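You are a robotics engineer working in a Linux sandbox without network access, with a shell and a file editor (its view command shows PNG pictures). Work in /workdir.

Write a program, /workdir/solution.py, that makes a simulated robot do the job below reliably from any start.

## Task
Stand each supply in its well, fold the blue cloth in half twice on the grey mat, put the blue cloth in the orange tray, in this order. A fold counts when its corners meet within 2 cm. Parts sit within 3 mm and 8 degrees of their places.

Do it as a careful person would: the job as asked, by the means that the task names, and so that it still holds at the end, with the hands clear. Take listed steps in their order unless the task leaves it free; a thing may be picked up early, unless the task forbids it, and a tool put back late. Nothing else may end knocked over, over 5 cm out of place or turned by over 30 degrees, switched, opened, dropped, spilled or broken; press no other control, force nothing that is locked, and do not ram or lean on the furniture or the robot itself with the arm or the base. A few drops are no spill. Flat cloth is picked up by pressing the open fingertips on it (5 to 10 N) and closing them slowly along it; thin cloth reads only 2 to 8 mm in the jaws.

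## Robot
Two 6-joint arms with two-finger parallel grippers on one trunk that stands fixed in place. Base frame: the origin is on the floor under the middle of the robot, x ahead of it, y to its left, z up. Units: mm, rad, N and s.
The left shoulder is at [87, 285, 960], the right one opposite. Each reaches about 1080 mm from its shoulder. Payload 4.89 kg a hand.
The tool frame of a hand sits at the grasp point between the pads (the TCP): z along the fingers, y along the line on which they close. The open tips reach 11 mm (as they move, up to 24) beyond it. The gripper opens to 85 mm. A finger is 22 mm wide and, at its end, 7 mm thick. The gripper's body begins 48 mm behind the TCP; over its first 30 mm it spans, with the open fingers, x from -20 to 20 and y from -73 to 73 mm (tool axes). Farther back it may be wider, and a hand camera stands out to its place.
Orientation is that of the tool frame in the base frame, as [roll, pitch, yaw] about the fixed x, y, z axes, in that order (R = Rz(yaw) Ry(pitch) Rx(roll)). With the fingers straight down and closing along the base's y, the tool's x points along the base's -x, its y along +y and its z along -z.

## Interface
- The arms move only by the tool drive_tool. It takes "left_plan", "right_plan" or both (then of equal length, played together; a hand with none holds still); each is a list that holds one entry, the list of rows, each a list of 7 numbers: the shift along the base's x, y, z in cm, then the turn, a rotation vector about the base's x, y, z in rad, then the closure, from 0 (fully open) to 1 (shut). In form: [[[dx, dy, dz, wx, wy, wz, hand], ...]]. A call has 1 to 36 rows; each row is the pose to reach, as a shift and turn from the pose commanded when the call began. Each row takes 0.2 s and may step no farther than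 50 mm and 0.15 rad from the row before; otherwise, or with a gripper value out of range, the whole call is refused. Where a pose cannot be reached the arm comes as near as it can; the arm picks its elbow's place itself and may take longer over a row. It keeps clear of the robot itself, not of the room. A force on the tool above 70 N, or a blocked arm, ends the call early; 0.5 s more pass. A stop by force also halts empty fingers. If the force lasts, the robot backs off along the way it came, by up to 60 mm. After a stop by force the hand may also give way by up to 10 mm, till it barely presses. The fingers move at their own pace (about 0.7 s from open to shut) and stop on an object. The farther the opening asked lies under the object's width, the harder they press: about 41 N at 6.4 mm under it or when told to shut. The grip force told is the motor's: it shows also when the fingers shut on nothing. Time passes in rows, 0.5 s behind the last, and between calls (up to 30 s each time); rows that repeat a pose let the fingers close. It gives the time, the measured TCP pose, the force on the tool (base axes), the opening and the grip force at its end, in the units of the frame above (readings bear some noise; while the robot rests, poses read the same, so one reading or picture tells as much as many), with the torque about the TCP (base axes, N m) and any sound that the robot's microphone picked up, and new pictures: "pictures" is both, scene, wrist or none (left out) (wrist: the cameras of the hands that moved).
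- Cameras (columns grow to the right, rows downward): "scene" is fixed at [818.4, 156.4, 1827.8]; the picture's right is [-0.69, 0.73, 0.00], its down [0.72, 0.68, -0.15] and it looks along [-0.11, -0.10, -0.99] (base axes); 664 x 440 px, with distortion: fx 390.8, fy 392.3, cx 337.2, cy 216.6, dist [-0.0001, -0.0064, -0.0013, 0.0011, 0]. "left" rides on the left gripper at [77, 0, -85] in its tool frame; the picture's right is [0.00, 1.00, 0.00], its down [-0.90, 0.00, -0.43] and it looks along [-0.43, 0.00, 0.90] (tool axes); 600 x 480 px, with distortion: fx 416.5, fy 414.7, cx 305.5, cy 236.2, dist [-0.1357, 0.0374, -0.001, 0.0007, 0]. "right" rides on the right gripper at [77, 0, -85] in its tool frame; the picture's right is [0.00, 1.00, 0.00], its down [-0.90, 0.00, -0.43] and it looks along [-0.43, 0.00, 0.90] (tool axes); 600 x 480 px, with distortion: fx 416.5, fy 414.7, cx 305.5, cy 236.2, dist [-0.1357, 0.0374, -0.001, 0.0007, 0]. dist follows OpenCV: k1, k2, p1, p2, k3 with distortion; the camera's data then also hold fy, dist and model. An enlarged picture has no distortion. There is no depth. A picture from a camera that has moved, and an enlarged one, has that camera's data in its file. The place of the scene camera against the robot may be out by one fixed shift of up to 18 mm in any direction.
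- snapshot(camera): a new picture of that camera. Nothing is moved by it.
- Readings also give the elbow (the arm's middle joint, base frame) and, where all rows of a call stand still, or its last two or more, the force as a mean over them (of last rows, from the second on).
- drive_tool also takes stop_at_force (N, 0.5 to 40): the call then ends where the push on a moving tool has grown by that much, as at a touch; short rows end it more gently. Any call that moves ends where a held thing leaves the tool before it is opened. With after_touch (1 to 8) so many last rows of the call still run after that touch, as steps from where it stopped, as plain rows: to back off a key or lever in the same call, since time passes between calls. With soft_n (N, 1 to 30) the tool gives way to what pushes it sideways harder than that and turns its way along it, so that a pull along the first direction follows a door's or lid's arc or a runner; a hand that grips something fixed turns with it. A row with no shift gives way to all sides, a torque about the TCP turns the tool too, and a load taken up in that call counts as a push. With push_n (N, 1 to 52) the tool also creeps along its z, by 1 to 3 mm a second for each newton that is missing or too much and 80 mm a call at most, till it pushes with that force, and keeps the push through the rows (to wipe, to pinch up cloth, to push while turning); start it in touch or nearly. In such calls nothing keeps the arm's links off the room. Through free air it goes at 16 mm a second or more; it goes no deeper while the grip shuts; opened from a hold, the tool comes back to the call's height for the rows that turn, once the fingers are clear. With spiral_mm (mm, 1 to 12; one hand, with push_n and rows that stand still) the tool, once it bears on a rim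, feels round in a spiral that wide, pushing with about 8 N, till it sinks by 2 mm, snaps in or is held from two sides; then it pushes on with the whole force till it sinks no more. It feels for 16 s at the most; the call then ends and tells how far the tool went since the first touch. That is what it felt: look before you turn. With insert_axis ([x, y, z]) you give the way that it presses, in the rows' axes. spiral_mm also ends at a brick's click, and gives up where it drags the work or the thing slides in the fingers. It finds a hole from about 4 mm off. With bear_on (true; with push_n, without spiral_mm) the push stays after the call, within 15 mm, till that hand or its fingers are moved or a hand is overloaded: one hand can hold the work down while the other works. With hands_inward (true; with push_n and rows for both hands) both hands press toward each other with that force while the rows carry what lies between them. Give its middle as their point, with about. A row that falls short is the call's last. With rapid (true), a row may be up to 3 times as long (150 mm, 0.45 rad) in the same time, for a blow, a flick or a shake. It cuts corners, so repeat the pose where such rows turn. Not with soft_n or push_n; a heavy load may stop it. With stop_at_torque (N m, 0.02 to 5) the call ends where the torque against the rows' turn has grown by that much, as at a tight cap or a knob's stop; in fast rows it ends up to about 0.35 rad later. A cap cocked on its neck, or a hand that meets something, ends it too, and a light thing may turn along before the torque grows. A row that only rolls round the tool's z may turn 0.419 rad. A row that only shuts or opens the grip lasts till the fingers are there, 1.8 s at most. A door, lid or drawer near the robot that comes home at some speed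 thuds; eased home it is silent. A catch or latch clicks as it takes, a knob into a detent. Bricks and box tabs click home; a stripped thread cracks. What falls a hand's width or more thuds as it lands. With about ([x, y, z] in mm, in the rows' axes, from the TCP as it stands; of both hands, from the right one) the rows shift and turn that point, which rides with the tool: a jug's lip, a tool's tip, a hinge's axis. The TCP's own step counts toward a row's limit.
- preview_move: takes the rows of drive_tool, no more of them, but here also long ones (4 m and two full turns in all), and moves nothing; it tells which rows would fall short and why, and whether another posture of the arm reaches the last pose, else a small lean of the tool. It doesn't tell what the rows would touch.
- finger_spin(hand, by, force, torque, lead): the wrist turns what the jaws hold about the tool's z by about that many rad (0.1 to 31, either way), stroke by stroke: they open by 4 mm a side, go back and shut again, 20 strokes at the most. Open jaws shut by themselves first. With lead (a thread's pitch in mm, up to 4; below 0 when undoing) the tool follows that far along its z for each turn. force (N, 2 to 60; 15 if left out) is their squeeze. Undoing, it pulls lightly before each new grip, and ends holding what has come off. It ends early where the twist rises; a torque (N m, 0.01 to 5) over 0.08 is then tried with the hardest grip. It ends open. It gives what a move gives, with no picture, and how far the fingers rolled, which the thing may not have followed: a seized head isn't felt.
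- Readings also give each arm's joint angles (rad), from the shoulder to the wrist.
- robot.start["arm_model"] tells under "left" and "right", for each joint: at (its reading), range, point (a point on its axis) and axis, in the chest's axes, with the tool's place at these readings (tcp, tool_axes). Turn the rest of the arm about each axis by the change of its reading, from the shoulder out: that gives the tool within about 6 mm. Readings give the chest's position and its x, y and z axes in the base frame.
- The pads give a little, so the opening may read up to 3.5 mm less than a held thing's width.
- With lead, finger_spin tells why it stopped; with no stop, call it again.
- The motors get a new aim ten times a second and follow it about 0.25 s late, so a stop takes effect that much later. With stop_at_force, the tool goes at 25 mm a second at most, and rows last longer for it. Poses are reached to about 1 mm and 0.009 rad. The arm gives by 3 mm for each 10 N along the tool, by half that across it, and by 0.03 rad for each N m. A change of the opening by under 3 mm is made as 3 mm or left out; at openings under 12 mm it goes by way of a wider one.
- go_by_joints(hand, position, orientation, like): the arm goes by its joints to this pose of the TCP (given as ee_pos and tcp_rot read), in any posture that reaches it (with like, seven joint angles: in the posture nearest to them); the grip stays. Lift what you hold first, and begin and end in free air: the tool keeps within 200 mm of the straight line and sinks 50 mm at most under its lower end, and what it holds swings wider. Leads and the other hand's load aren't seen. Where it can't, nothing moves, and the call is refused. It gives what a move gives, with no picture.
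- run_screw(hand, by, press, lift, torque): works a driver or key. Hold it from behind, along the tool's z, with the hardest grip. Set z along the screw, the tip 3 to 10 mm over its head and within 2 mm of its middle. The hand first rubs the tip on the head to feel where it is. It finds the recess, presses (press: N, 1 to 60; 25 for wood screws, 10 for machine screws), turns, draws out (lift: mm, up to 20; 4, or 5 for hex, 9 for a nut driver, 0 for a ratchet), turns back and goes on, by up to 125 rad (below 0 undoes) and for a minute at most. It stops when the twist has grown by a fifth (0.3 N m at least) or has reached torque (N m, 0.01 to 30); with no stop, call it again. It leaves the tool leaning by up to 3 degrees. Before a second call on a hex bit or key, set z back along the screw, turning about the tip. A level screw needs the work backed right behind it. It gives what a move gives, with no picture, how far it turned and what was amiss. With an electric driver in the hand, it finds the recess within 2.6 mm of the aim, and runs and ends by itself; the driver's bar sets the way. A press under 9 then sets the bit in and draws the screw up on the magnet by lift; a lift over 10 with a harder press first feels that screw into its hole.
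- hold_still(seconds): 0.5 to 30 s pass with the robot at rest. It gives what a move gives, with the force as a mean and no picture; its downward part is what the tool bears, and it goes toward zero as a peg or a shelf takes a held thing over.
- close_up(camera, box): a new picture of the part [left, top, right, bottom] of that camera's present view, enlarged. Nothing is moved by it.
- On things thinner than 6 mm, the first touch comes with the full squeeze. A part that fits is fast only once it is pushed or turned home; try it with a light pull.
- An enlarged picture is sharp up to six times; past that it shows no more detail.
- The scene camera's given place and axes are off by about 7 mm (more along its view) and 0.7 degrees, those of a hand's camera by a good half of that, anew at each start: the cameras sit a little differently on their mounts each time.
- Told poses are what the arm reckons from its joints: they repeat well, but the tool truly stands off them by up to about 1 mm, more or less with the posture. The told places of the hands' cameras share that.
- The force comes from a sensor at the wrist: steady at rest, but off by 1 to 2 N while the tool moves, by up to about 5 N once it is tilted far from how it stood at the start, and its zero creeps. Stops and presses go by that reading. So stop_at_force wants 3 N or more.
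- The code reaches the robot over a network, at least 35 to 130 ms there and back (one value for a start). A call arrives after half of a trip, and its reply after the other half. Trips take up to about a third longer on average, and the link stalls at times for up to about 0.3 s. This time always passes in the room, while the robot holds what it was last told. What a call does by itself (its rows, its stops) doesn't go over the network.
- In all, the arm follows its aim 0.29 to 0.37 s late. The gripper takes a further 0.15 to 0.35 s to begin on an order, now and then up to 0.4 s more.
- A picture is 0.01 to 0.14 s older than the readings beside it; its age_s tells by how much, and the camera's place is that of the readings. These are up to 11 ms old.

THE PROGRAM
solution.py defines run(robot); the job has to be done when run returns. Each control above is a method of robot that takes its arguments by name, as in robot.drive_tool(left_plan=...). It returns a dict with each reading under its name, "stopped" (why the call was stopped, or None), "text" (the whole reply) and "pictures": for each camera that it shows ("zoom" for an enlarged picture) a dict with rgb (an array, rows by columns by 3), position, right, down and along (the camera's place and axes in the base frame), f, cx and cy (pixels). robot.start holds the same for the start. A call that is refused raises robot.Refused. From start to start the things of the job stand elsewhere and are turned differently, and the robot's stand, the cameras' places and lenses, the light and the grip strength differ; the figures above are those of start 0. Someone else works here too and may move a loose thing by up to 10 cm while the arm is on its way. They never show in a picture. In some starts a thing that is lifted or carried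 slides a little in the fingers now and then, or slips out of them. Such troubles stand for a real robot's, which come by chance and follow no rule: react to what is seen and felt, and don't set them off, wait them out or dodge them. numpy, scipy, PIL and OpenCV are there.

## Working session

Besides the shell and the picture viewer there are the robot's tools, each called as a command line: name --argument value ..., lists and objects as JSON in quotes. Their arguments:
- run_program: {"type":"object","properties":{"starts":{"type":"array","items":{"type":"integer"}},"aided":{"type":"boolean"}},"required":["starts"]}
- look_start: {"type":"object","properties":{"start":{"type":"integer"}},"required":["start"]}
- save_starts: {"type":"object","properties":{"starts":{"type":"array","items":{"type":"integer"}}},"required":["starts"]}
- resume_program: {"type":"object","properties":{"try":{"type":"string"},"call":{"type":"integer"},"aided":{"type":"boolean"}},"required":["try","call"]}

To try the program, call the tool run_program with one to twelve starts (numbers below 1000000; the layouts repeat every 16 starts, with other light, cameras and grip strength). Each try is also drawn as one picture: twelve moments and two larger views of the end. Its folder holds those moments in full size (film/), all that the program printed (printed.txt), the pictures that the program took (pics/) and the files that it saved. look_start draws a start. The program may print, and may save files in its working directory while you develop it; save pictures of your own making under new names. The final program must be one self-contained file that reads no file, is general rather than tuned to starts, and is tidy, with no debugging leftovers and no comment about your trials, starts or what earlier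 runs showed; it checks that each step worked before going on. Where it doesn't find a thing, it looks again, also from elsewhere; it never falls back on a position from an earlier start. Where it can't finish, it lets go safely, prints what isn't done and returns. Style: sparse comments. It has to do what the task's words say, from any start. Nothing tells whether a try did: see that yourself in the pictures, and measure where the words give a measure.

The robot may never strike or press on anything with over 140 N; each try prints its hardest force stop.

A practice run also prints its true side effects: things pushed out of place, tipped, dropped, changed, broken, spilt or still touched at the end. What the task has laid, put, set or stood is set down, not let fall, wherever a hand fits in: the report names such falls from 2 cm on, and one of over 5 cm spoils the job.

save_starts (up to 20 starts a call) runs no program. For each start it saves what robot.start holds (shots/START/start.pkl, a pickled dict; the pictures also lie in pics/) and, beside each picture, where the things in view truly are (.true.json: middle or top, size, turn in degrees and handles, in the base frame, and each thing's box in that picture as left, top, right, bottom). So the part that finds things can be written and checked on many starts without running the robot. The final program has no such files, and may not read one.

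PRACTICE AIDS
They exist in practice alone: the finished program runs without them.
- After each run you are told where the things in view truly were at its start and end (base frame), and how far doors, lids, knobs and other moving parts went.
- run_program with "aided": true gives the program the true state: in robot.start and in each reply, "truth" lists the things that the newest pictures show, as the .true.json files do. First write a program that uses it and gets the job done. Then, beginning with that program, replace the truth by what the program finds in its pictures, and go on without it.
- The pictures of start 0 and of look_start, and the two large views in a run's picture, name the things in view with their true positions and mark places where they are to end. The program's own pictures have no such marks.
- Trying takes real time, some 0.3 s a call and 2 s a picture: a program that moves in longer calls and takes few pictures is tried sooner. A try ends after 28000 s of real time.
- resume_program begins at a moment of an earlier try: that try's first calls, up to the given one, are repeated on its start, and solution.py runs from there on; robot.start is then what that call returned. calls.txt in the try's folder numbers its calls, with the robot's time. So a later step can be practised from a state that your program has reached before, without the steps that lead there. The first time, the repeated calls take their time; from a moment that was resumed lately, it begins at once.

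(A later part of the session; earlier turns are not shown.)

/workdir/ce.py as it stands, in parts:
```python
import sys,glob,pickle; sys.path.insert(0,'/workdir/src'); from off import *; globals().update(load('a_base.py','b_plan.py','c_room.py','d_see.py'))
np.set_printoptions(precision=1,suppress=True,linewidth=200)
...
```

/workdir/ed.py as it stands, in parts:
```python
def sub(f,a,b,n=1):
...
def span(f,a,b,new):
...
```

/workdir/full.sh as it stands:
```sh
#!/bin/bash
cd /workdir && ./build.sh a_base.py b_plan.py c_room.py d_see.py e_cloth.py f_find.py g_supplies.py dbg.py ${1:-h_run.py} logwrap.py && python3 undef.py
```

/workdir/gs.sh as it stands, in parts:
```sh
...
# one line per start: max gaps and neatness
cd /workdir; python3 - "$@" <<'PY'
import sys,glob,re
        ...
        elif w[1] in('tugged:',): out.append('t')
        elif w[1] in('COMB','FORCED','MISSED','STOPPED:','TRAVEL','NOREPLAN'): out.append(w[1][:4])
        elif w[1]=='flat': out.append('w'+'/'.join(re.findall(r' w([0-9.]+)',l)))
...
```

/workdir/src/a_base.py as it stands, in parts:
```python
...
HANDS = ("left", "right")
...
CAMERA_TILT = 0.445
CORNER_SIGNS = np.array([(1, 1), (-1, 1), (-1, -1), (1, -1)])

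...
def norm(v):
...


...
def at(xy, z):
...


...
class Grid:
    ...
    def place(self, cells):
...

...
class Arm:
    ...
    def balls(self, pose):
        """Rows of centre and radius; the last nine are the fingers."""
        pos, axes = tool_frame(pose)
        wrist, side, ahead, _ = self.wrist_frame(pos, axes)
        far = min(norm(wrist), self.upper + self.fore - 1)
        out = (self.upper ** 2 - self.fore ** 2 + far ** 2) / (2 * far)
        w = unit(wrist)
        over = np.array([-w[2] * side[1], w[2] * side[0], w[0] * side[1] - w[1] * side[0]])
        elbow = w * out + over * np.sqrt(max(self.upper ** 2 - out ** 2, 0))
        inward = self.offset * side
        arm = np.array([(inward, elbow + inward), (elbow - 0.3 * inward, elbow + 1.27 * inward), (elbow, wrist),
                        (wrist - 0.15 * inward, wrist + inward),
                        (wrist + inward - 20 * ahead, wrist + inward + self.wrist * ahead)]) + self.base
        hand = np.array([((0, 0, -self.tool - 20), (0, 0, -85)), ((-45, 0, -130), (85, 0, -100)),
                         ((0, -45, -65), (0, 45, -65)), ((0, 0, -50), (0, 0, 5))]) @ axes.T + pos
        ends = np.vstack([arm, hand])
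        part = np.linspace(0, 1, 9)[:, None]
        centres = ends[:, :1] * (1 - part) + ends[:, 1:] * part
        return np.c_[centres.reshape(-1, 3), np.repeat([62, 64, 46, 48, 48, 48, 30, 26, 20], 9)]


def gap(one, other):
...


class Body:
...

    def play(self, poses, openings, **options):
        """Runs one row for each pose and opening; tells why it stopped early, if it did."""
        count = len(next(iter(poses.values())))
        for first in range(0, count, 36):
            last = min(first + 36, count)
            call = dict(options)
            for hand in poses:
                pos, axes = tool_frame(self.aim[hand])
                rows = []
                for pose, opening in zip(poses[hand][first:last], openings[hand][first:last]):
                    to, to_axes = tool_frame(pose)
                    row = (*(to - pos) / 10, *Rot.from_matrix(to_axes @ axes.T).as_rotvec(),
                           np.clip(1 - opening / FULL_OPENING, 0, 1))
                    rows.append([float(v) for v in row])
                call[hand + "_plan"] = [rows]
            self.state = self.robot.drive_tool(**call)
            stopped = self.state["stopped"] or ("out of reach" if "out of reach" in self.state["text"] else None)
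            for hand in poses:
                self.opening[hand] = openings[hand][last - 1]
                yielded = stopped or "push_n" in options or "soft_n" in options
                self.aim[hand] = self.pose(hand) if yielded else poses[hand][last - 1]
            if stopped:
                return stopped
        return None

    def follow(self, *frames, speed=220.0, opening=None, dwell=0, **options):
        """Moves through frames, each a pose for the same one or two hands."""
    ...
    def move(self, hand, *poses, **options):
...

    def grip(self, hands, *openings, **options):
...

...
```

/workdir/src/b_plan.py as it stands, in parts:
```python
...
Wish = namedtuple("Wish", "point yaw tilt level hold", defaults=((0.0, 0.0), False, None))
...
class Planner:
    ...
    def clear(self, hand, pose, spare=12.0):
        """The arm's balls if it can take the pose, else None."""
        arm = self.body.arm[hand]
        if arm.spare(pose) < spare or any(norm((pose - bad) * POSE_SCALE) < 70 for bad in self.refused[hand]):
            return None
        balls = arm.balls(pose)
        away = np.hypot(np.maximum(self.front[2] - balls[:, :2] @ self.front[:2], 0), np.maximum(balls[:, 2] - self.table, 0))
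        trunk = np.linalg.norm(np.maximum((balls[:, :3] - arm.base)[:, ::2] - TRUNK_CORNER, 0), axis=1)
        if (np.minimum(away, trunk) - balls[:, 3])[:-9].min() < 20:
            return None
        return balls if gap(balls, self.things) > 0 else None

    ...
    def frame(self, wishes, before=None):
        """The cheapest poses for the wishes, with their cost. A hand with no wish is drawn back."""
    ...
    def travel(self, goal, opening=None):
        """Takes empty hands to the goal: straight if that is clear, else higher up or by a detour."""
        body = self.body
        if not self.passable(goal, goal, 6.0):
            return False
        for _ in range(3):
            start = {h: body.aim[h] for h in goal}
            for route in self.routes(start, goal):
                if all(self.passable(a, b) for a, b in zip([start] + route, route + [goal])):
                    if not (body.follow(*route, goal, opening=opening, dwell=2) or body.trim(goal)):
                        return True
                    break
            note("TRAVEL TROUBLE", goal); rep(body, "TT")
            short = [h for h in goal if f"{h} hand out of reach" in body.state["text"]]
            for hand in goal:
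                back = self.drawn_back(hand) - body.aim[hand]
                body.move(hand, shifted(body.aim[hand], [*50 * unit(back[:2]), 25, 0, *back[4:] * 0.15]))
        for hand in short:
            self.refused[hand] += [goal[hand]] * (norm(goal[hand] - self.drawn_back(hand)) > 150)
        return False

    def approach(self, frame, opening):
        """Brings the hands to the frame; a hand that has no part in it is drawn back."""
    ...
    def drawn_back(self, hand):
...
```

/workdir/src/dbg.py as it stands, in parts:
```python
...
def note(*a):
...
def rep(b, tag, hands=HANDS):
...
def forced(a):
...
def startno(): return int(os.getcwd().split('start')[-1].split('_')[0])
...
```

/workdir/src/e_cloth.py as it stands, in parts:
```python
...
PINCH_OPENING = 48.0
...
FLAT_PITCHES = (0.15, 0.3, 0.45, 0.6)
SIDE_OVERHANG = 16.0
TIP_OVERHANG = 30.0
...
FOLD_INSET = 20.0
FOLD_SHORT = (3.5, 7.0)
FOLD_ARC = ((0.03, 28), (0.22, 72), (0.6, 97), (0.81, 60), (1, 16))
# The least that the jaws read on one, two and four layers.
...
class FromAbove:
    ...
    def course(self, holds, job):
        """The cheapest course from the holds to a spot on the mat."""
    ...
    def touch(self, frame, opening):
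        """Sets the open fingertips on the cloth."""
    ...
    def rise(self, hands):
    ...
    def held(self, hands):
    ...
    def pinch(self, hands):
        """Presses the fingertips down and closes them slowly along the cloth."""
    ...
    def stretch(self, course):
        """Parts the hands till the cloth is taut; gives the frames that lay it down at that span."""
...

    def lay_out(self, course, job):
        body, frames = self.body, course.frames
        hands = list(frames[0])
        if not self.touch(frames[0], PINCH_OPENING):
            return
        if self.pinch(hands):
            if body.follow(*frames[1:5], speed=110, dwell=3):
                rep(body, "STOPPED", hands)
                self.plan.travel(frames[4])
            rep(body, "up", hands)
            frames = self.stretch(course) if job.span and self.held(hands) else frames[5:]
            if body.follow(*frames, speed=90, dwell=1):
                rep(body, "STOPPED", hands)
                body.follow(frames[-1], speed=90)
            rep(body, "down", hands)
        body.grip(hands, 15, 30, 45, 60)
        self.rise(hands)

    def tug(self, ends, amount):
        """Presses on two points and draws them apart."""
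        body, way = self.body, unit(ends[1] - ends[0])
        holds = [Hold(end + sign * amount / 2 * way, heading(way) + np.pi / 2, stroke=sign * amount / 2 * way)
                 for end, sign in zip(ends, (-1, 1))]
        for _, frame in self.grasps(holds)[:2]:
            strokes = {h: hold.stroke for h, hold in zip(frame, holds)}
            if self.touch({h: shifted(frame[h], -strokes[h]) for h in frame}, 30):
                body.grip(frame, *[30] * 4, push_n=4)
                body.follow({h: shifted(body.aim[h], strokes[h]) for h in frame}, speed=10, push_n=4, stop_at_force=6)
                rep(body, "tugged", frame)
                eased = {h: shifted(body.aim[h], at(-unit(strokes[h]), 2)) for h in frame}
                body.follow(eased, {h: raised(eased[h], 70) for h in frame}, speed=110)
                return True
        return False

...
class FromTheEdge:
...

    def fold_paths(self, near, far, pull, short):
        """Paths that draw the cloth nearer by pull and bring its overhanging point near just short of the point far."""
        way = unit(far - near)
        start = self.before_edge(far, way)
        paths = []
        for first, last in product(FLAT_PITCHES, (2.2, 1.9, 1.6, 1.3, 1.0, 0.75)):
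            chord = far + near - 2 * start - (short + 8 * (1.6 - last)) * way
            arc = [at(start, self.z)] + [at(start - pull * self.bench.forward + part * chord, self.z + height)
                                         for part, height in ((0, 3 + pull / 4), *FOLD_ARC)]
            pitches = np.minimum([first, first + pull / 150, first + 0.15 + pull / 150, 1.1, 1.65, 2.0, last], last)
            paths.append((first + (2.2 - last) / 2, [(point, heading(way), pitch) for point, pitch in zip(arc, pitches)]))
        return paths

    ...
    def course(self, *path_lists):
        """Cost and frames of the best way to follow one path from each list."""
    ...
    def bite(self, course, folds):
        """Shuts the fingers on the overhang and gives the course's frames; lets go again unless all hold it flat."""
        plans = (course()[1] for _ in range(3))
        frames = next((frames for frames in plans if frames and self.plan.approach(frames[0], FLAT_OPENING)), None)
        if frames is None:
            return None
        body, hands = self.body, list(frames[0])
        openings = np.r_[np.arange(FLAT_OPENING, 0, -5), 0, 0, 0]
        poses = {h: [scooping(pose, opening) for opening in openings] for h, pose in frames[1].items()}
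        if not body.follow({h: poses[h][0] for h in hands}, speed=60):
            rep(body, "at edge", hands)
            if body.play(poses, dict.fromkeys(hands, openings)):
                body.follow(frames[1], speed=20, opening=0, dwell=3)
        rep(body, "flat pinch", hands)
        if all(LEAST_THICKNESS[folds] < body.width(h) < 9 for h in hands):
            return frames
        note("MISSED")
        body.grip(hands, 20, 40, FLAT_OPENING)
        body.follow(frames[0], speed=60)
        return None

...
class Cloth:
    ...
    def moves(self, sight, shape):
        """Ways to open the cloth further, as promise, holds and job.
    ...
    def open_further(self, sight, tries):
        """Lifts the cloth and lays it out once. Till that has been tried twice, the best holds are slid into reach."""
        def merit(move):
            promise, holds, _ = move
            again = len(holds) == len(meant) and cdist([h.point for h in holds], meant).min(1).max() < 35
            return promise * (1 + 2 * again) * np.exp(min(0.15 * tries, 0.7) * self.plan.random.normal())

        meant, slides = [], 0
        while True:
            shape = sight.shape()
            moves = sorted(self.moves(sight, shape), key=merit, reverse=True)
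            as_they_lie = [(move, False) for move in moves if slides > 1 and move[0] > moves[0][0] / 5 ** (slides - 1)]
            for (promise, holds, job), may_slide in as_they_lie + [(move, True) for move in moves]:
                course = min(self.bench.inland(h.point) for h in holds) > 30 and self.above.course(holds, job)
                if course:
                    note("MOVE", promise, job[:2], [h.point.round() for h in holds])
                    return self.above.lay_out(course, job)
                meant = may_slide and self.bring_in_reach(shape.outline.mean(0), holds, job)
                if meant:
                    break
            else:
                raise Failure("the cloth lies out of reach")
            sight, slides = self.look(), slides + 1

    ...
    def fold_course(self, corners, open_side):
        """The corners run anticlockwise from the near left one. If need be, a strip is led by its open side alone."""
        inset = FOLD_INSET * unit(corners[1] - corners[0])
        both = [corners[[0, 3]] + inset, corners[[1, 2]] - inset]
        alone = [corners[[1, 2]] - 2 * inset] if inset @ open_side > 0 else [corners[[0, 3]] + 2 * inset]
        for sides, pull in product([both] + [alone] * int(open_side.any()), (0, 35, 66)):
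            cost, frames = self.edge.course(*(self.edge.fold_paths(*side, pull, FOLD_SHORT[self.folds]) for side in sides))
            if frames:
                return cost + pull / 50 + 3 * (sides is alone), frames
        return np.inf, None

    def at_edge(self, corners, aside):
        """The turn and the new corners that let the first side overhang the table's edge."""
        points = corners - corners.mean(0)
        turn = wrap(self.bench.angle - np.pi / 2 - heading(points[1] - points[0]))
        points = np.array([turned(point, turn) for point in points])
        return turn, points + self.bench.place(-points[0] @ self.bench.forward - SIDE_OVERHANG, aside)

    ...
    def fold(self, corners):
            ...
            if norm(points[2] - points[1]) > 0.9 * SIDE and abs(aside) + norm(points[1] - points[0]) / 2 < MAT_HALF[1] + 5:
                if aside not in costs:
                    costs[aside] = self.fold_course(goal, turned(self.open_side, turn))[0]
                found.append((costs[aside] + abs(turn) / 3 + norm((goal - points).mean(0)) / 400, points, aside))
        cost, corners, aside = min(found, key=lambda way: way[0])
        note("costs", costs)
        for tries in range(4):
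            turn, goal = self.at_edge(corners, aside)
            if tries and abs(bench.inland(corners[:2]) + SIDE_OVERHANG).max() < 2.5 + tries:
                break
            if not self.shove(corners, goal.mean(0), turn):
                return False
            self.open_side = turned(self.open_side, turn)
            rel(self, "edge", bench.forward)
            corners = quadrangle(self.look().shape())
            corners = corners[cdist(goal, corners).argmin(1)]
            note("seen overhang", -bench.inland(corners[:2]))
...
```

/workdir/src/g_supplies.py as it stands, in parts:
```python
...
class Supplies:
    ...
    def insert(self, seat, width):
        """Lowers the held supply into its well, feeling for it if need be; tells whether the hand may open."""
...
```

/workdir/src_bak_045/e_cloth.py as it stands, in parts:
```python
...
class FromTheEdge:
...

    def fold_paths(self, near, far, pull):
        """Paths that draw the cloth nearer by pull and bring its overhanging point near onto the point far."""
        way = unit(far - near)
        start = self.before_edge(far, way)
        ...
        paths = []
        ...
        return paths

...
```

```bash
cd /workdir && cat > /tmp/e3.py <<'EOF'
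import sys; sys.path.insert(0,'/workdir')
from ed import *
E='e_cloth.py'; P='b_plan.py'
sub(E,'FOLD_SHORT = (3.5, 7.0)\n','FOLD_SHORT = 4.0\n')
sub(E,'def fold_paths(self, near, far, pull, short):','def fold_paths(self, near, far, pull):')
sub(E,'(short + 8 * (1.6 - last))','(FOLD_SHORT + 8 * (1.6 - last))')
sub(E,'self.edge.fold_paths(*side, pull, FOLD_SHORT[self.folds])','self.edge.fold_paths(*side, pull)')
sub(E,'SIDE_OVERHANG = 16.0','SIDE_OVERHANG = (15.0, 16.5)')
sub(E,'self.bench.forward - SIDE_OVERHANG, aside)','self.bench.forward - SIDE_OVERHANG[self.folds], aside)')
sub(E,'+ SIDE_OVERHANG).max()','+ SIDE_OVERHANG[self.folds]).max()')
sub(E,'''Till that has been tried twice, the best holds are slid into reach."""''','''The more it has been slid for better holds, the poorer ones will do."""''')
sub(E,'meant).min(1).max() < 35','meant).min(1).max() < 55')
sub(E,'if slides > 1 and move[0] > moves[0][0] / 5 ** (slides - 1)]','if slides and move[0] > moves[0][0] / 2.5 ** slides]')
span(E,'    def lay_out(self','    def tug(','''    def alone(self, hand):
        """Takes the cloth over the middle of the mat with one hand, and gives the frames that let it down."""
        pose = self.body.aim[hand]
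        for inland, yaw in product((170, 130), (pose[3], self.bench.angle)):
            frames = self.plan.frames([{hand: Wish(at(self.bench.place(inland + more, 0), z), yaw)}
                                       for more, z in ((20, pose[2]), (0, self.z + 25))])[1]
            if frames and self.plan.approach(frames[0], 0):
                return frames[1:]
        return None

    def lower(self, frames):
        """Lays the hanging cloth down; if one of two hands has lost it, well away from the table's edge."""
        for _ in range(2):
            holding = [h for h in frames[0] if self.held([h]) and self.body.aim[h][2] > self.z + 120]
            if len(holding) == 1 < len(frames[0]):
                note("ALONE")
                frames = self.alone(*holding) or frames
            if not self.body.follow(*frames, speed=90, dwell=1):
                break
            rep(self.body, "STOPPED", frames[0])
            frames = frames[-1:]

    def lay_out(self, course, job):
        body, frames = self.body, course.frames
        hands = list(frames[0])
        if not self.touch(frames[0], PINCH_OPENING):
            return
        if self.pinch(hands):
            if body.follow(*frames[1:5], speed=110, dwell=3):
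                rep(body, "STOPPED", hands)
                self.plan.travel(frames[4])
            rep(body, "up", hands)
            if forced("slip"): body.grip(hands[startno() % 2:][:1], 40, 40, 40, 40, 40, 0, 0, 0)
            self.lower(self.stretch(course) if job.span and self.held(hands) else frames[5:])
            rep(body, "down", hands)
        body.grip(hands, 15, 30, 45, 60)
        self.rise(hands)

''')
sub(E,'''        rep(body, "flat pinch", hands)
''','''        rep(body, "flat pinch", hands)
        self.plan.avoid(frames[1], body.fell_short())
''')
sub('a_base.py','''    def play(self''','''    def fell_short(self):
        return [h for h in HANDS if f"{h} hand out of reach" in self.state["text"]]

    def play(self''')
sub(P,'''            short = [h for h in goal if f"{h} hand out of reach" in body.state["text"]]
''','''            short = body.fell_short()
''')
sub(P,'''        for hand in short:
            self.refused[hand] += [goal[hand]] * (norm(goal[hand] - self.drawn_back(hand)) > 150)
        return False
''','''        self.avoid(goal, short)
        return False

    def avoid(self, frame, hands):
        """Keeps later plans away from poses that these hands did not reach."""
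        for hand in set(hands) & set(frame):
            if norm(frame[hand] - self.drawn_back(hand)) > 150:
                self.refused[hand].append(frame[hand])
''')
sub(P,'''        if (np.minimum(away, trunk) - balls[:, 3])[:-9].min() < 20:
''','''        if (np.minimum(away, trunk) - balls[:, 3])[:FINGERS.start].min() < 20 or gap(balls[KNUCKLES], balls[FOREARM]) < 34:
''')
sub('a_base.py','''CORNER_SIGNS =''','''FOREARM, KNUCKLES, FINGERS = slice(18, 36), slice(63, 72), slice(72, 81)
CORNER_SIGNS =''')
sub('a_base.py','''"""Rows of centre and radius; the last nine are the fingers."""''','''"""Rows of centre and radius, nine for each part from the shoulder to the fingers."""''')
EOF
python3 /tmp/e3.py; sed -i "s/'COMB','FORCED'/'COMB','ALONE','brushed:','FORCED'/" gs.sh; cat src/f_find.py src/g_supplies.py; sed -n 1,180p src/c_room.py
```

```text
# ---------------------------------------------------------------- seeing the supplies

# Hue (None for white), height at which the fingertips take it, its side as pairs of height and half width,
# the levels of that profile that show as edges, and half its length if it is a block.
Supply = namedtuple("Supply", "name hue grip profile edges half_length", defaults=((-1,), None))
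SUPPLIES = (
    Supply("alcohol bottle", None, 45.0, ((0, 19), (68, 19), (80, 18.5), (87, 10.5), (104, 10)), (-1, -1, 2)),
    Supply("glue stick", 275.0, 54.0, ((0, 12.3), (20, 12.3), (20.5, 13), (72.5, 13), (73, 12.2), (88, 12.4))),
    Supply("dust brush", 46.0, 30.0, ((0, 9.5), (49, 9.5), (50, 7), (61, 7), (78, 7.9)), (-1, 1, 0)),
    Supply("scouring block", 135.0, 33.0, ((0, 12), (60, 12)), half_length=23.0),
    Supply("grease pot", 3.0, 31.0, ((0, 15.6), (7, 15.3), (8, 16), (42, 16), (43, 15.3), (46, 15.3), (47, 15.8), (56, 15.8))))
RIM_HEIGHT = 30.0
WELL_FLOOR = 8.0
RIM_EDGES = (1.2, 4.2)

# The middle of a thing, its direction, how well it matched and, if it lies, the height of its axis.
Spot = namedtuple("Spot", "point angle score lying", defaults=(0.0,))


def height(supply):
    return supply.profile[-1][0]


def radius(supply):
    return max(half for _, half in supply.profile)


def section(supply, half):
    """The outline of a standing supply where it has that half width."""
    if supply.half_length is None:
        return half * along(np.linspace(0, 2 * np.pi, 48, endpoint=False)).T
    return CORNER_SIGNS * [supply.half_length + half - radius(supply), half]


def standing_outlines(supply):
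    return [(z, section(supply, half)) for z, half in (supply.profile[level] for level in supply.edges)]


def rim_outlines(supply):
    return [(RIM_HEIGHT, section(supply, radius(supply) + more)) for more in RIM_EDGES]


def lying_outlines(supply):
    """For each way to lie: the height of the axis, and the outline with its height. The top points along x."""
    side = np.array(supply.profile, float) - [height(supply) / 2, 0]
    half = radius(supply)
    ways = [(half, half, 1.0)] if supply.half_length is None else [
        (half, 2 * half, supply.half_length / half), (supply.half_length, 2 * supply.half_length, 1.0)]
    return [(axis, [(z, np.vstack([side * [1, wide], side[::-1] * [1, -wide]]))]) for axis, z, wide in ways]


def edge_field(view, grid, z):
    """The edges that the view shows on a level, as complex numbers with twice the angle of their normals."""
    points = at(grid.points, z)
    rows, columns = np.gradient(cv2.GaussianBlur(np.log(view.sample(points) + 25), (0, 0), 1.1), axis=(0, 1))
    edges = ((columns + 1j * rows) ** 2).mean(-1)
    return view.shows(points, 8) * edges / (ndimage.maximum_filter(abs(edges), 5) + 1e-4)


def outline_match(field, outline):
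    """For each cell, how much of the outline (in cells) around it runs along edges."""
    reach = int(abs(outline).max()) + 2
    kernel = np.zeros((2 * reach + 1,) * 2, complex)
    for a, b in zip(outline, np.roll(outline, -1, 0)):
        points = reach + np.linspace(a, b, int(2 * norm(b - a)) + 2)
        for cells in (np.int32(points) + corner for corner in product((0, 1), repeat=2)):
            weights = (1 - abs(points - cells)).prod(1) * np.sqrt(norm(b - a)) / len(points)
            np.add.at(kernel, (cells[:, 1], cells[:, 0]), -weights * np.exp(2j * heading(b - a)))
    kernel /= abs(kernel).sum()
    return sum(cv2.filter2D(np.float32(part(field)), -1, np.float32(part(kernel)), borderType=cv2.BORDER_CONSTANT)
               for part in (np.real, np.imag))


def best_match(views, grid, floor, outlines, angles, weight=1.0):
    """The spot where the outlines, each at its height over the floor, fit all views best."""
    fields = [[edge_field(view, grid, floor + z) for z, _ in outlines] for view in views]
    spots = []
    for angle in angles:
        axes = np.array([along(angle), across(along(angle))]) @ grid.axes.T / grid.step
        scores = [np.mean([outline_match(field, outline @ axes) for field, (_, outline) in zip(levels, outlines)], 0)
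                  for levels in fields]
        scores[1:] = [cv2.dilate(score, np.ones((9, 9))) for score in scores[1:]]
        score = weight * np.prod(np.maximum(scores, 0.02), 0) ** (1 / len(views))
        cell = np.unravel_index(score.argmax(), score.shape)
        spots.append(Spot(grid.points[cell], angle, float(score[cell])))
    return max(spots, key=lambda spot: spot.score)


def coloured(supply, views, whites, grid, z, bright=0.8):
    """The share of the views that show the supply's colour near each cell."""
    points, total, count = at(grid.points, z), 0, 0
    for view in views:
        rgb = cv2.blur(view.sample(points), (3, 3)) / whites[view.camera]
        hue, saturation, value = cv2.split(cv2.cvtColor(np.float32(rgb), cv2.COLOR_RGB2HSV))
        if supply.hue is None:
            mask = (saturation < 0.33) & (value > bright)
        else:
            mask = (saturation > 0.42) & (value > 0.2) & (abs(wrap(hue - supply.hue, 360)) < 22)
        total, count = total + ndimage.maximum_filter(mask, int(8 / grid.step)), count + view.shows(points)
    return total / np.maximum(count, 1)


def best_lying(supply, views, bench, grid, angles, weight=1.0):
    weight = weight * coloured(supply, views, bench.white, grid, bench.table + 20, bright=1.7)
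    return max((best_match(views, grid, bench.table, outlines, angles, weight)._replace(lying=axis)
                for axis, outlines in lying_outlines(supply)), key=lambda spot: spot.score)


def top_first(supply, view, spot, table):
    """The lying supply's spot with its direction toward the top, going by how its width changes."""
    levels, halves = np.array(supply.profile).T
    stations, outward = np.arange(2, levels[-1] - 1.9, 0.25), np.arange(halves.min() - 2, halves.max() + 2, 0.1)
    axis = spot.point + np.outer(stations - levels[-1] / 2, along(spot.angle))
    widths = 0
    for sign in (1, -1):
        strip = view.sample(at(axis[:, None] + np.outer(sign * outward, across(along(spot.angle))), table + spot.lying))
        strip = np.log(strip + 25) if supply.hue is None else balanced(strip + 10, np.ones(3))
        widths += outward[(ndimage.gaussian_filter(strip, (3, 3, 0), (0, 1, 0)) ** 2).sum(-1).argmax(1)]
    misses = [np.abs(miss - np.median(miss)).clip(max=1.2).mean()
              for miss in np.array([widths, widths[::-1]]) - 2 * np.interp(stations, levels, halves)]
    note("ends", np.array(misses))
    return spot._replace(angle=spot.angle + np.pi * np.argmin(misses))


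# ---------------------------------------------------------------- handling the supplies

HOVER = 135.0
MOST_SUPPLY_MOVES = 22
# The gripper as boxes: from and to what distance behind the fingertips, half width, and spread beyond the pads.
GRIPPER_BOXES = np.array([(0, 18, 11, 9), (18, 36, 14, 18), (36, 100, 20, 34), (100, 200, 60, 30)], float)


def surface(supply, point, angle=0.0):
    """Points on a supply that stands with its foot at the point."""
    heights, halves = np.array(supply.profile).T
    rim = section(supply, halves[0])
    rim = np.vstack([np.linspace(a, b, 5) for a, b in zip(rim, np.roll(rim, 1, 0))]) if len(rim) == 4 else rim[::3]
    rim = rim @ [along(angle), across(along(angle))]
    return point + np.vstack([at(rim * np.interp(z, heights, halves) / halves[0], z) for z in np.linspace(0, heights[-1], 9)])


def finger_room(pose, opening, points):
    """The least distance from the gripper to the points."""
    x, y, z = ((points - pose[:3]) @ tool_frame(pose)[1]).T[..., None]
    start, end, half, spread = GRIPPER_BOXES.T
    outside = [abs(x) - half, abs(y) - opening / 2 - spread, np.maximum(start + z, -z - end)]
    return float(np.max(outside, 0).min(initial=np.inf))


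class Supplies:
    """Stands the supplies in their wells."""

    def __init__(self, bench):
        self.bench, self.body, self.plan = bench, bench.body, bench.plan
        self.table = bench.table
        self.spots, self.wells, self.done = {}, {}, set()
        self.tries = dict.fromkeys(SUPPLIES, 0)
        self.mistakes = {supply: [] for supply in SUPPLIES}
        self.grid = self.hand = None

    def find_area(self):
        """Settles on the part of the table where the coloured supplies are, and on the hand that is nearer."""
        bench = self.bench
        self.plan.park()
        view, grid = self.body.look("scene"), Grid(bench.middle, 700, 3.0, bench.angle)
        on_table = (bench.inland(grid.points) > -10) & (bench.inland(grid.points) < 450)
        found = [grid.points[blob].mean(0) for supply in SUPPLIES if supply.hue and supply.hue > 90
                 for blob in blobs(on_table & (coloured(supply, [view], bench.white, grid, self.table + 30) > 0))[:1]]
        if not found:
            raise Failure("the supplies were not found")
        side = np.sign((np.mean(found, 0) - bench.middle) @ across(bench.forward))
        self.centre = bench.place(170, side * 340)
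        self.grid = Grid(self.centre, 290, 1.0, bench.angle)
        self.hand = min(HANDS, key=lambda h: norm(self.centre - self.body.arm[h].base[:2]))

    def overview(self, tries):
        body, target = self.body, at(self.centre, self.table)
        area = self.bench.square(self.centre, 270, self.table + 50)
        posts = sorted(self.bench.lookouts(self.hand, self.centre, (0.35, 0.5, 0.62)), key=lambda post: post[0])
        if not any(self.plan.approach({self.hand: pose}, FULL_OPENING) for _, pose, _ in posts[2 * tries % 7:]):
            raise Failure("the hand cannot look at the supplies")
        views = [body.look(self.hand), body.enlarge(self.bench.scene, area)]
        keep("sup", (vdump(body, views), self.bench.white, self.centre, self.table, body.robot.snapshot(camera="scene").get("truth")))
        return views

    def survey(self, tries):
        """Finds the wells, and each supply in its well or outside."""
        views, grid = self.overview(tries), self.grid
        turns = {supply: np.arange(0, np.pi, 0.08) if supply.half_length else [0.0] for supply in SUPPLIES}
        self.wells = self.wells or {s: best_match(views, grid, self.table, rim_outlines(s), turns[s]) for s in SUPPLIES}
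        apart = {s: np.linalg.norm(grid.points - well.point, axis=-1) for s, well in self.wells.items()}
        free = np.min(list(apart.values()), 0) > 35
        self.done = set()
        for supply in SUPPLIES:
            outlines = standing_outlines(supply)
            doubt = (self.bench.inland(grid.points) > 0) * 1.0
            for point in self.mistakes[supply]:
                doubt[np.linalg.norm(grid.points - point, axis=-1) < 15] *= 0.6
            weight = doubt * coloured(supply, views, self.bench.white, grid, self.table + 0.6 * height(supply))
            inside = best_match(views, grid, self.table + WELL_FLOOR, outlines, [self.wells[supply].angle], weight * (apart[supply] < 5))
            self.spots[supply] = best_match(views, grid, self.table, outlines, turns[supply], weight * free)
            if inside.score > max(self.spots[supply].score, 0.12):
                self.done.add(supply)
            elif self.spots[supply].score < 0.25 or self.tries[supply]:
                lying = best_lying(supply, views, self.bench, grid, np.arange(0, 2 * np.pi, 0.12), doubt)
                note("lying", supply.name, lying)
                self.spots[supply] = max(self.spots[supply], lying, key=lambda spot: spot.score)
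            note("spot", supply.name, "in", inside.score, "out", self.spots[supply].score, self.spots[supply].point, "well", self.wells[supply].point, self.wells[supply].score)
        self.plan.things = np.array([[*self.foot(s)[:2], z, max(radius(s), s.half_length or 0) + 12] for s in SUPPLIES
                                     for z in self.table + np.linspace(15, height(s) - 10, 3)
                                     if s in self.done or not self.spots[s].lying]).reshape(-1, 4)

    def foot(self, supply):
        if supply in self.done:
            return at(self.wells[supply].point, self.table + WELL_FLOOR)
        return at(self.spots[supply].point, self.table)

    def others(self, supply):
        return np.vstack([surface(s, self.foot(s), (self.wells if s in self.done else self.spots)[s].angle)
                          for s in SUPPLIES if s is not supply])

    def holds(self, supply, spot, tilt):
        """Cost, pose and width of the ways to hold the supply where it stands at the spot."""
        points, arm = self.others(supply), self.body.arm[self.hand]
        count = 4 if supply.half_length else 24
        for k in range(count):
            width = 2 * (supply.half_length if supply.half_length and k % 2 else radius(supply))
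            yaw = spot.angle + 2 * np.pi * k / count
            pose = arm.unwound(make_pose(at(spot.point, self.table + supply.grip + 11 * abs(tilt)), yaw, tilt * along(yaw)))
            pose[:2] += 10 * pose[4:]
            room = finger_room(pose, width + 14, points)
            if room > 0 and all(arm.spare(raised(pose, z)) > 10 for z in (0, 120)):
                swing = wrap(yaw - heading(spot.point - arm.base[:2]))
                yield 8 / min(room, 15) + abs(swing) / 8 + abs(tilt), pose, width

    def route(self, supply, start, end):
        """Cost and poses of the lowest clear way for the held supply."""
        points = self.others(supply)
        reach = np.hypot(radius(supply), supply.half_length or 0)
        fronts = [[]] + [[shifted(end, sign * 60 * self.bench.forward)] for sign in (-1, 1)]
        for lift, via in product((48, 72, 100, 122), fronts):
            poses = [raised(pose, lift) for pose in (start, *via, end)]
            way = np.vstack([np.linspace(a, b, 12) for a, b in zip(poses, poses[1:])])
            tall = points[points[:, 2] > self.table + lift - 11, :2]
            if (cdist(way[:, :2], tall).min(initial=np.inf) > reach + 4
                    and all(finger_room(pose, 2 * reach, points) > 6 and self.body.arm[self.hand].spare(pose) > 5 for pose in way)):
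                return lift / 50 + abs(end[3] - start[3]) / 8, poses
        return np.inf, None

    def course(self, supply):
        """Cost, first pose, last pose and width of the best way to take the supply to its well."""
        for tilt in (0.0, 0.15, 0.3, 0.5):
            ends = [sorted(self.holds(supply, spot, tilt), key=lambda hold: hold[0])[:4]
                    for spot in (self.spots[supply], self.wells[supply])]
            found = [(a[0] + b[0] + self.route(supply, a[1], b[1])[0], a[1], b[1], a[2]) for a, b in product(*ends) if a[2] == b[2]]
            if found and min(way[0] for way in found) < np.inf:
                return min(found, key=lambda way: way[0])
        return np.inf, None, None, None

    def above(self, pose):
        return raised(pose, self.table + HOVER - pose[2])

    def look_closely(self, pose, opening, spot, outlines):
        """Finds the outlines again from just above the pose; None if they are not near the spot."""
< truncated lines 267-311 >
... body.grip([hand], *[0] * 8, push_n=8, insert_axis=[0, 0, -1], **search)
                rep(body, "push " + str(search), [hand])
        return False

    def transfer(self, supply, start, end, width):
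        """Takes the supply to its well, or back if it does not go in."""
        body, hand, opening = self.body, self.hand, width + 14
        well = self.look_closely(end, opening, self.wells[supply], rim_outlines(supply)) or self.wells[supply]
        spot = self.look_closely(start, opening, self.spots[supply], standing_outlines(supply))
        if spot is None:
            note("MISTAKE")
            return self.mistakes[supply].append(self.spots[supply].point)
        start, end = (shifted(pose, [*(new.point - old.point), 0, new.angle - old.angle]) for pose, new, old
                      in ((start, spot, self.spots[supply]), (end, well, self.wells[supply])))
        route = self.route(supply, start, end)[1]
        if route is None:
            return
        if self.take(start, width, height(supply) - supply.grip + 12):
            stopped = fumble(self, supply, route) or body.move(hand, *route, speed=90, dwell=1)
            rep(body, "carried", [hand]); tsup(body, supply)
            if self.holding(width) and (stopped or not self.insert(raised(end, WELL_FLOOR), width)):
                note("BACK")
                body.move(hand, *route[0 if stopped else -1::-1], speed=90)
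                self.lower(start)
        self.let_go(width)
        tsup(body, supply)

    def look_down(self, supply):
        """Finds a lying supply again from straight above it; None if it is not there."""
        spot, bench = self.spots[supply], self.bench
        for _ in range(3):
            aimed = spot.point
            view = bench.look_down(at(aimed, self.table), 270)
            spot = best_lying(supply, [view], bench, Grid(aimed, 130, 1.0), np.arange(0, 2 * np.pi, 0.07))
            note("down", spot)
            if norm(spot.point - aimed) < 20:
                break
        if spot.score < 0.28:
            return None
        view = self.body.enlarge(view, at([spot.point + s * height(supply) * 0.7 * along(spot.angle) for s in (1, -1)], self.table + 15))
        spot = best_lying(supply, [view], bench, Grid(spot.point, 60, 0.4), spot.angle + np.arange(-0.06, 0.07, 0.015))
        keep("down", (vdump(self.body, [view]), self.bench.white, supply.name, self.table, self.body.robot.snapshot(camera="scene").get("truth"), spot))
        note("fine", spot); tsup(self.body, supply)
        return spot if supply.half_length else top_first(supply, view, spot, self.table)

    def righting(self, supply, spot, opening, swing):
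        """Poses that take a lying supply to a free place and raise its top by the angle swing."""
        arm, top = self.body.arm[self.hand], along(spot.angle)
        drawn = {OTHER[self.hand]: self.plan.drawn_back(OTHER[self.hand])}
        points = np.vstack([self.others(supply)] + [at(well.point + rim_outlines(s)[1][1], self.table + RIM_HEIGHT - 3)
                                                    for s, well in self.wells.items()])
        places = [self.centre + turned(shift, self.bench.angle) for shift in product((-90, -50), range(-100, 201, 30))]
        places = sorted(places, key=lambda p: norm(p - spot.point) - 10 * min(cdist([p], points[:, :2]).min(), 100))[:3]
        tips = max(spot.lying - 9, 9) if swing else 5 + (0, 0, 16, 30)[self.tries[supply] % 4]
        holds = product((0.6, 0.8, 0.45, 0.95), (-8,)) if swing else product((0.0, 0.4, -0.4), (-5, -18, 10, 22))
        for (tilt, shift), flip in product(holds, (0, np.pi)):
            out = supply.grip + shift - height(supply) / 2
            first = arm.unwound(make_pose(at(spot.point + out * top, self.table + tips), spot.angle + flip, -tilt * top))
            if finger_room(first, opening, points) < 0 or self.plan.clear(self.hand, first) is None:
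                continue
            for turn, place in product((0, 0.8, -0.8, 1.6, -1.6, 2.4, -2.4), places):
                then = turned(top, turn)
                end = at(place, supply.grip + shift) if swing else at(place + out * then, 5)
                last = make_pose(end + [0, 0, self.table], first[3] + turn, (swing - tilt) * then)
                poses = [first, self.above(first), self.above(last), raised(last, 45), last]
                if finger_room(last, opening, points) > 5 and all(
                        self.plan.passable({**drawn, self.hand: a}, {**drawn, self.hand: b}) for a, b in zip(poses, poses[1:])):
                    return poses
        return None

    def set_upright(self, supply):
        """Stands a lying supply on the table; from the rack or a tight place it is first laid in the open."""
        body, hand, spot = self.body, self.hand, self.look_down(supply)
        if spot is None:
            note("MISTAKE")
            return self.mistakes[supply].append(self.spots[supply].point)
        width = 2 * (radius(supply) + (supply.half_length or spot.lying) - spot.lying)
        axis = spot.point + np.outer([-0.5, 0, 0.5], height(supply) * along(spot.angle))
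        level = cdist(axis, [well.point for well in self.wells.values()]).min() > 48
        poses = level and self.righting(supply, spot, width + 14, np.pi / 2) or self.righting(supply, spot, width + 14, 0.0)
        note("righting", level, poses and (poses[0], poses[-1]))
        if poses and self.plan.approach({hand: poses[1]}, width + 14):
            if self.take(poses[0], width, 50) and not body.move(hand, *poses[1:-1], speed=90, dwell=1):
                tsup(body, supply)
                self.lower(raised(poses[-1], -8))
            self.let_go(width)
            tsup(body, supply)

    def stand_all(self):
        self.find_area()
        for tries in range(MOST_SUPPLY_MOVES):
            self.survey(tries - len(self.done) - (tries > 0))
            courses = {supply: (0.0,) if self.spots[supply].lying else self.course(supply)
                       for supply in SUPPLIES if supply not in self.done}
            if not courses:
                note("ALL DONE")
                return
            supply = min(courses, key=lambda s: courses[s][0] + self.tries[s])
            self.tries[supply] += 1
            note("COURSE", supply.name, courses[supply][0])
            if self.spots[supply].lying:
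                self.set_upright(supply)
            elif courses[supply][0] < np.inf:
                self.transfer(supply, *courses[supply][1:])
        raise Failure("not in a well: " + ", ".join(supply.name for supply in SUPPLIES if supply not in self.done))

# ---------------------------------------------------------------- the bench

USUAL_TABLE_HEIGHT = 740.0
MAT_HALF = np.array([175.0, 180.0])
MAT_THICKNESS = 2.0


def balanced(rgb, white):
    """Shares of red, green and blue, with the given colour as neutral."""
    rgb = (np.asarray(rgb, np.float32) + 2) / (white + 2)
    return rgb / rgb.sum(-1, keepdims=True)


def blobs(mask, least=1):
    """The mask's connected parts, largest first."""
    count, labels, stats, _ = cv2.connectedComponentsWithStats(mask.astype(np.uint8))
    order = sorted(range(1, count), key=lambda i: -stats[i, cv2.CC_STAT_AREA])
    return [labels == i for i in order if stats[i, cv2.CC_STAT_AREA] >= least]


def find_mat(view, z):
    """Middle and direction of the dark square on the light table."""
    centre = view.on_level(view.c, z)
    best = (0.0, None, None)
    for angle in heading(centre) + np.radians(np.arange(-45, 45, 2.0)):
        grid = Grid(centre, 750, 5.0, angle)
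        grey = np.log(view.sample(at(grid.points, z)).min(-1) + 10)
        sides = []
        for axis, sign in product((0, 1), (1, -1)):
            rise = np.roll(grey, -2 * sign, 1 - axis) - np.roll(grey, 2 * sign, 1 - axis)
            rise = ndimage.uniform_filter1d(np.clip(rise, -0.3, 0.6), 64, axis)
            sides.append(np.roll(rise, -sign * int(MAT_HALF[axis] / grid.step), 1 - axis))
        score = cv2.blur(np.mean(sides, 0), (3, 3))
        row, column = np.unravel_index(score.argmax(), score.shape)
        if score[row, column] > best[0]:
            best = (score[row, column], grid.points[row, column], angle)
    score, middle, angle = best
    if score < 0.36:
        return None
    return middle, heading(middle) + wrap(angle - heading(middle), np.pi / 2)


def mat_edges(view, middle, angle, z, search):
    """Pixels on each side of the mat, as {side: pixels}."""
    found = {}
    out = np.arange(-search - 6, search + 6.1, 0.5)
    spots = np.linspace(-160, 160, 41)
    for side in range(4):
        normal = along(angle + side * np.pi / 2)
        foot = middle + normal * MAT_HALF[side % 2] + np.outer(spots, across(normal))
        points = at(foot[:, None] + out[:, None] * normal, z)
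        rgb = sum(view.sample(points + at(across(normal) * k, 0)) for k in (-2, -1, 0, 1, 2)) / 5
        grey = ndimage.gaussian_filter1d(rgb.mean(-1), 2.5, axis=1)
        rise = np.gradient(grey, axis=1)
        peak = 12 + rise[:, 12:-12].argmax(1)
        rows = np.arange(len(spots))
        inner, outer = rgb[rows, peak - 11], rgb[rows, peak + 11]
        ratio = outer.mean(1) / (inner.mean(1) + 1)
        good = (ratio > 1.45) & (ratio < 3.2) & (abs(balanced(inner, outer) - 1 / 3).max(1) < 0.06)
        good &= view.shows(points[rows, peak - 11]) & view.shows(points[rows, peak + 11])
        a, b, c = (rise[rows, peak + k] for k in (-1, 0, 1))
        offset = out[peak] + np.clip(0.25 * (a - c) / np.minimum(a - 2 * b + c, -1e-6), -0.5, 0.5)
        agree = np.zeros(len(spots), bool)
        for i, j in combinations(np.flatnonzero(good)[::2], 2):
            line = offset[i] + (offset[j] - offset[i]) * (spots - spots[i]) / (spots[j] - spots[i])
            near = good & (abs(offset - line) < 0.9)
            agree = near if near.sum() > agree.sum() else agree
        if agree.sum() >= 9:
            found[side] = view.project(at(foot + offset[:, None] * normal, z))[agree]
    return found


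def adjust(views, mat, height_doubt):
    """Fits the mat (x, y, z, angle, half sides) and each camera's mounting error to the mat's edges."""
    cameras = sorted({view.camera for view in views})
    doubt = [60.0, 60.0, height_doubt, 0.1, 0.3, 0.3]
    for camera in cameras:
        doubt += [14.0] * 3 + [0.012] * 3 if camera == "scene" else [3.5] * 3 + [0.006] * 3
    doubt = np.array(doubt)
    first = np.r_[mat, np.zeros(6 * len(cameras))]

    def unpack(x):
        values = first + x * doubt
        errors = dict(zip(cameras, values[6:].reshape(-1, 6)))
        return values[:6], errors, [View(v.picture, v.camera, errors[v.camera]) for v in views]

    def misses(x):
        fit, _, moved = unpack(x)
        return np.concatenate([
            (view.on_level(pixels, fit[2]) - fit[:2]) @ along(fit[3] + side * np.pi / 2) - fit[4 + side % 2]
            for view, sides in zip(moved, edges) for side, pixels in sides.items()])

    x = np.zeros(len(first))
    for search in (34, 10, 4):
        fit, _, moved = unpack(x)
        edges = [mat_edges(view, fit[:2], fit[3], fit[2], search) for view in moved]
        if not any(edges):
            raise Failure("the mat's edges are not visible")
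        x = optimize.least_squares(lambda x: np.r_[misses(x) / 0.8, x], x, loss="soft_l1", f_scale=2.0).x
    return unpack(x)[:2] + (float(np.median(abs(misses(x)))),)


class Bench:
    """Where the mat and the table are, and from where they are watched."""

    def __init__(self, body):
        self.body = body
        self.plan = Planner(body, USUAL_TABLE_HEIGHT)
        self.z = USUAL_TABLE_HEIGHT + MAT_THICKNESS
        self.scene = body.look("scene")
        found = find_mat(self.scene, self.z)
        if found is None:
            self.plan.park()
            self.scene = body.look("scene")
            found = find_mat(self.scene, self.z)
        if found is None:
            raise Failure("the mat was not found")
        self.middle, self.angle = found
        self.posts = self.find_posts()

    @property
    def table(self):
        return self.z - MAT_THICKNESS

    @property
    def forward(self):
        return along(self.angle)

    def inland(self, points):
        """How far the points lie behind the table's near edge."""
        return points @ self.forward - self.plan.front[2]

    def place(self, inland, aside):
        return self.middle + turned([inland - self.inland(self.middle), aside], self.angle)

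    def square(self, centre, half, z):
        return at([centre + turned(np.multiply(s, half), self.angle) for s in product((-1, 1), repeat=2)], z)

    def shade(self, balls, points):
        """The share of the points that the balls hide from the scene camera."""
        sights = points - self.scene.pos
        sights /= np.linalg.norm(sights, axis=1, keepdims=True)
        centres = balls[:, :3] - self.scene.pos
        apart = (centres ** 2).sum(1) - (sights @ centres.T) ** 2
        return float((apart < (balls[:, 3] + 15) ** 2).any(1).mean())

    def lookouts(self, hand, centre, slants):
        """Cost, pose and balls of the poses from which the hand sees an area; hiding it from the scene camera costs."""
        area = at(Grid(centre, 210, 35.0, self.angle).points.reshape(-1, 2), self.z)
        arm = self.body.arm[hand]
        straight = heading(centre - arm.base[:2]) + 0.3 * np.sign(arm.offset)
        for swing, slant in product(np.arange(-5, 6) * 0.2, slants):
            pose = self.plan.camera_pose(hand, at(centre, self.z), straight + swing, slant, 490, 0.1)
            balls = self.plan.clear(hand, pose, 25)
            if balls is not None:
                yield 30 * self.shade(balls, area) + swing ** 2 + 2 * slant, pose, balls

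    def find_posts(self):
        """A pose for each hand that looks at the mat."""
        lists = [self.lookouts(hand, self.middle, (0.5, 0.62, 0.75)) for hand in HANDS]
        for pair in sorted(product(*lists), key=lambda pair: pair[0][0] + pair[1][0]):
            if gap(pair[0][2], pair[1][2]) > 90:
                return {h: choice[1] for h, choice in zip(HANDS, pair)}
        raise Failure("the hands cannot look at the mat")

    def stand_back(self):
        if not self.plan.travel(self.posts, FULL_OPENING):
            raise Failure("the arms cannot get clear")

    def look_down(self, target, distance, above=0.0):
        """A picture from as straight above the target as a hand can get."""
        body = self.body
        hands = sorted(HANDS, key=lambda h: norm(target - body.arm[h].base))
        for slant, hand, swing in product((0.0, 0.15, 0.3, 0.45), hands, (0, 0.4, -0.4, 0.8, -0.8, 1.6, -1.6)):
            pose = self.plan.camera_pose(hand, target, heading(target - body.arm[hand].base) + swing, slant, distance, above)
            if self.plan.approach({hand: pose}, FULL_OPENING):
                body.grip([hand], FULL_OPENING)
                return body.look(hand)
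        raise Failure("no hand can look closely")
```

```bash
cd /workdir && ls && cat full.sh && wc -l src/*.py
```

```text
__pycache__
bite.py
bt.py
build.sh
cb.py
ce.py
cv.py
cz.py
ed.py
fe.py
fo.py
fr.py
fs.py
full.sh
gs.sh
hv.py
kv.py
lg.py
lz.py
mont.py
pics
pz.py
runs
seq.py
shots
sl.sh
sm.sh
solution.py
sp.py
src
src_bak_045
src_bak_046
start0
undef.py
variants.txt
view
#!/bin/bash
cd /workdir && ./build.sh a_base.py b_plan.py c_room.py d_see.py e_cloth.py f_find.py g_supplies.py dbg.py ${1:-h_run.py} logwrap.py && python3 undef.py
   312 src/a_base.py
   159 src/b_plan.py
   248 src/c_room.py
   204 src/d_see.py
    90 src/dbg.py
   704 src/e_cloth.py
     9 src/exp.py
    20 src/exp_fold.py
    31 src/exp_loop.py
     6 src/exp_sup.py
   124 src/f_find.py
   291 src/g_supplies.py
    34 src/h_run.py
    11 src/kin_test.py
    13 src/logwrap.py
    19 src/off.py
   387 src/old2_e_cloth.py
   422 src/old3_e_cloth.py
   541 src/old4_e_cloth.py
   464 src/old5_e_cloth.py
   508 src/old6_e_cloth.py
   213 src/old_base.py
    66 src/old_dbg.py
   288 src/old_e_cloth.py
   116 src/x_edge.py
  5280 total
```

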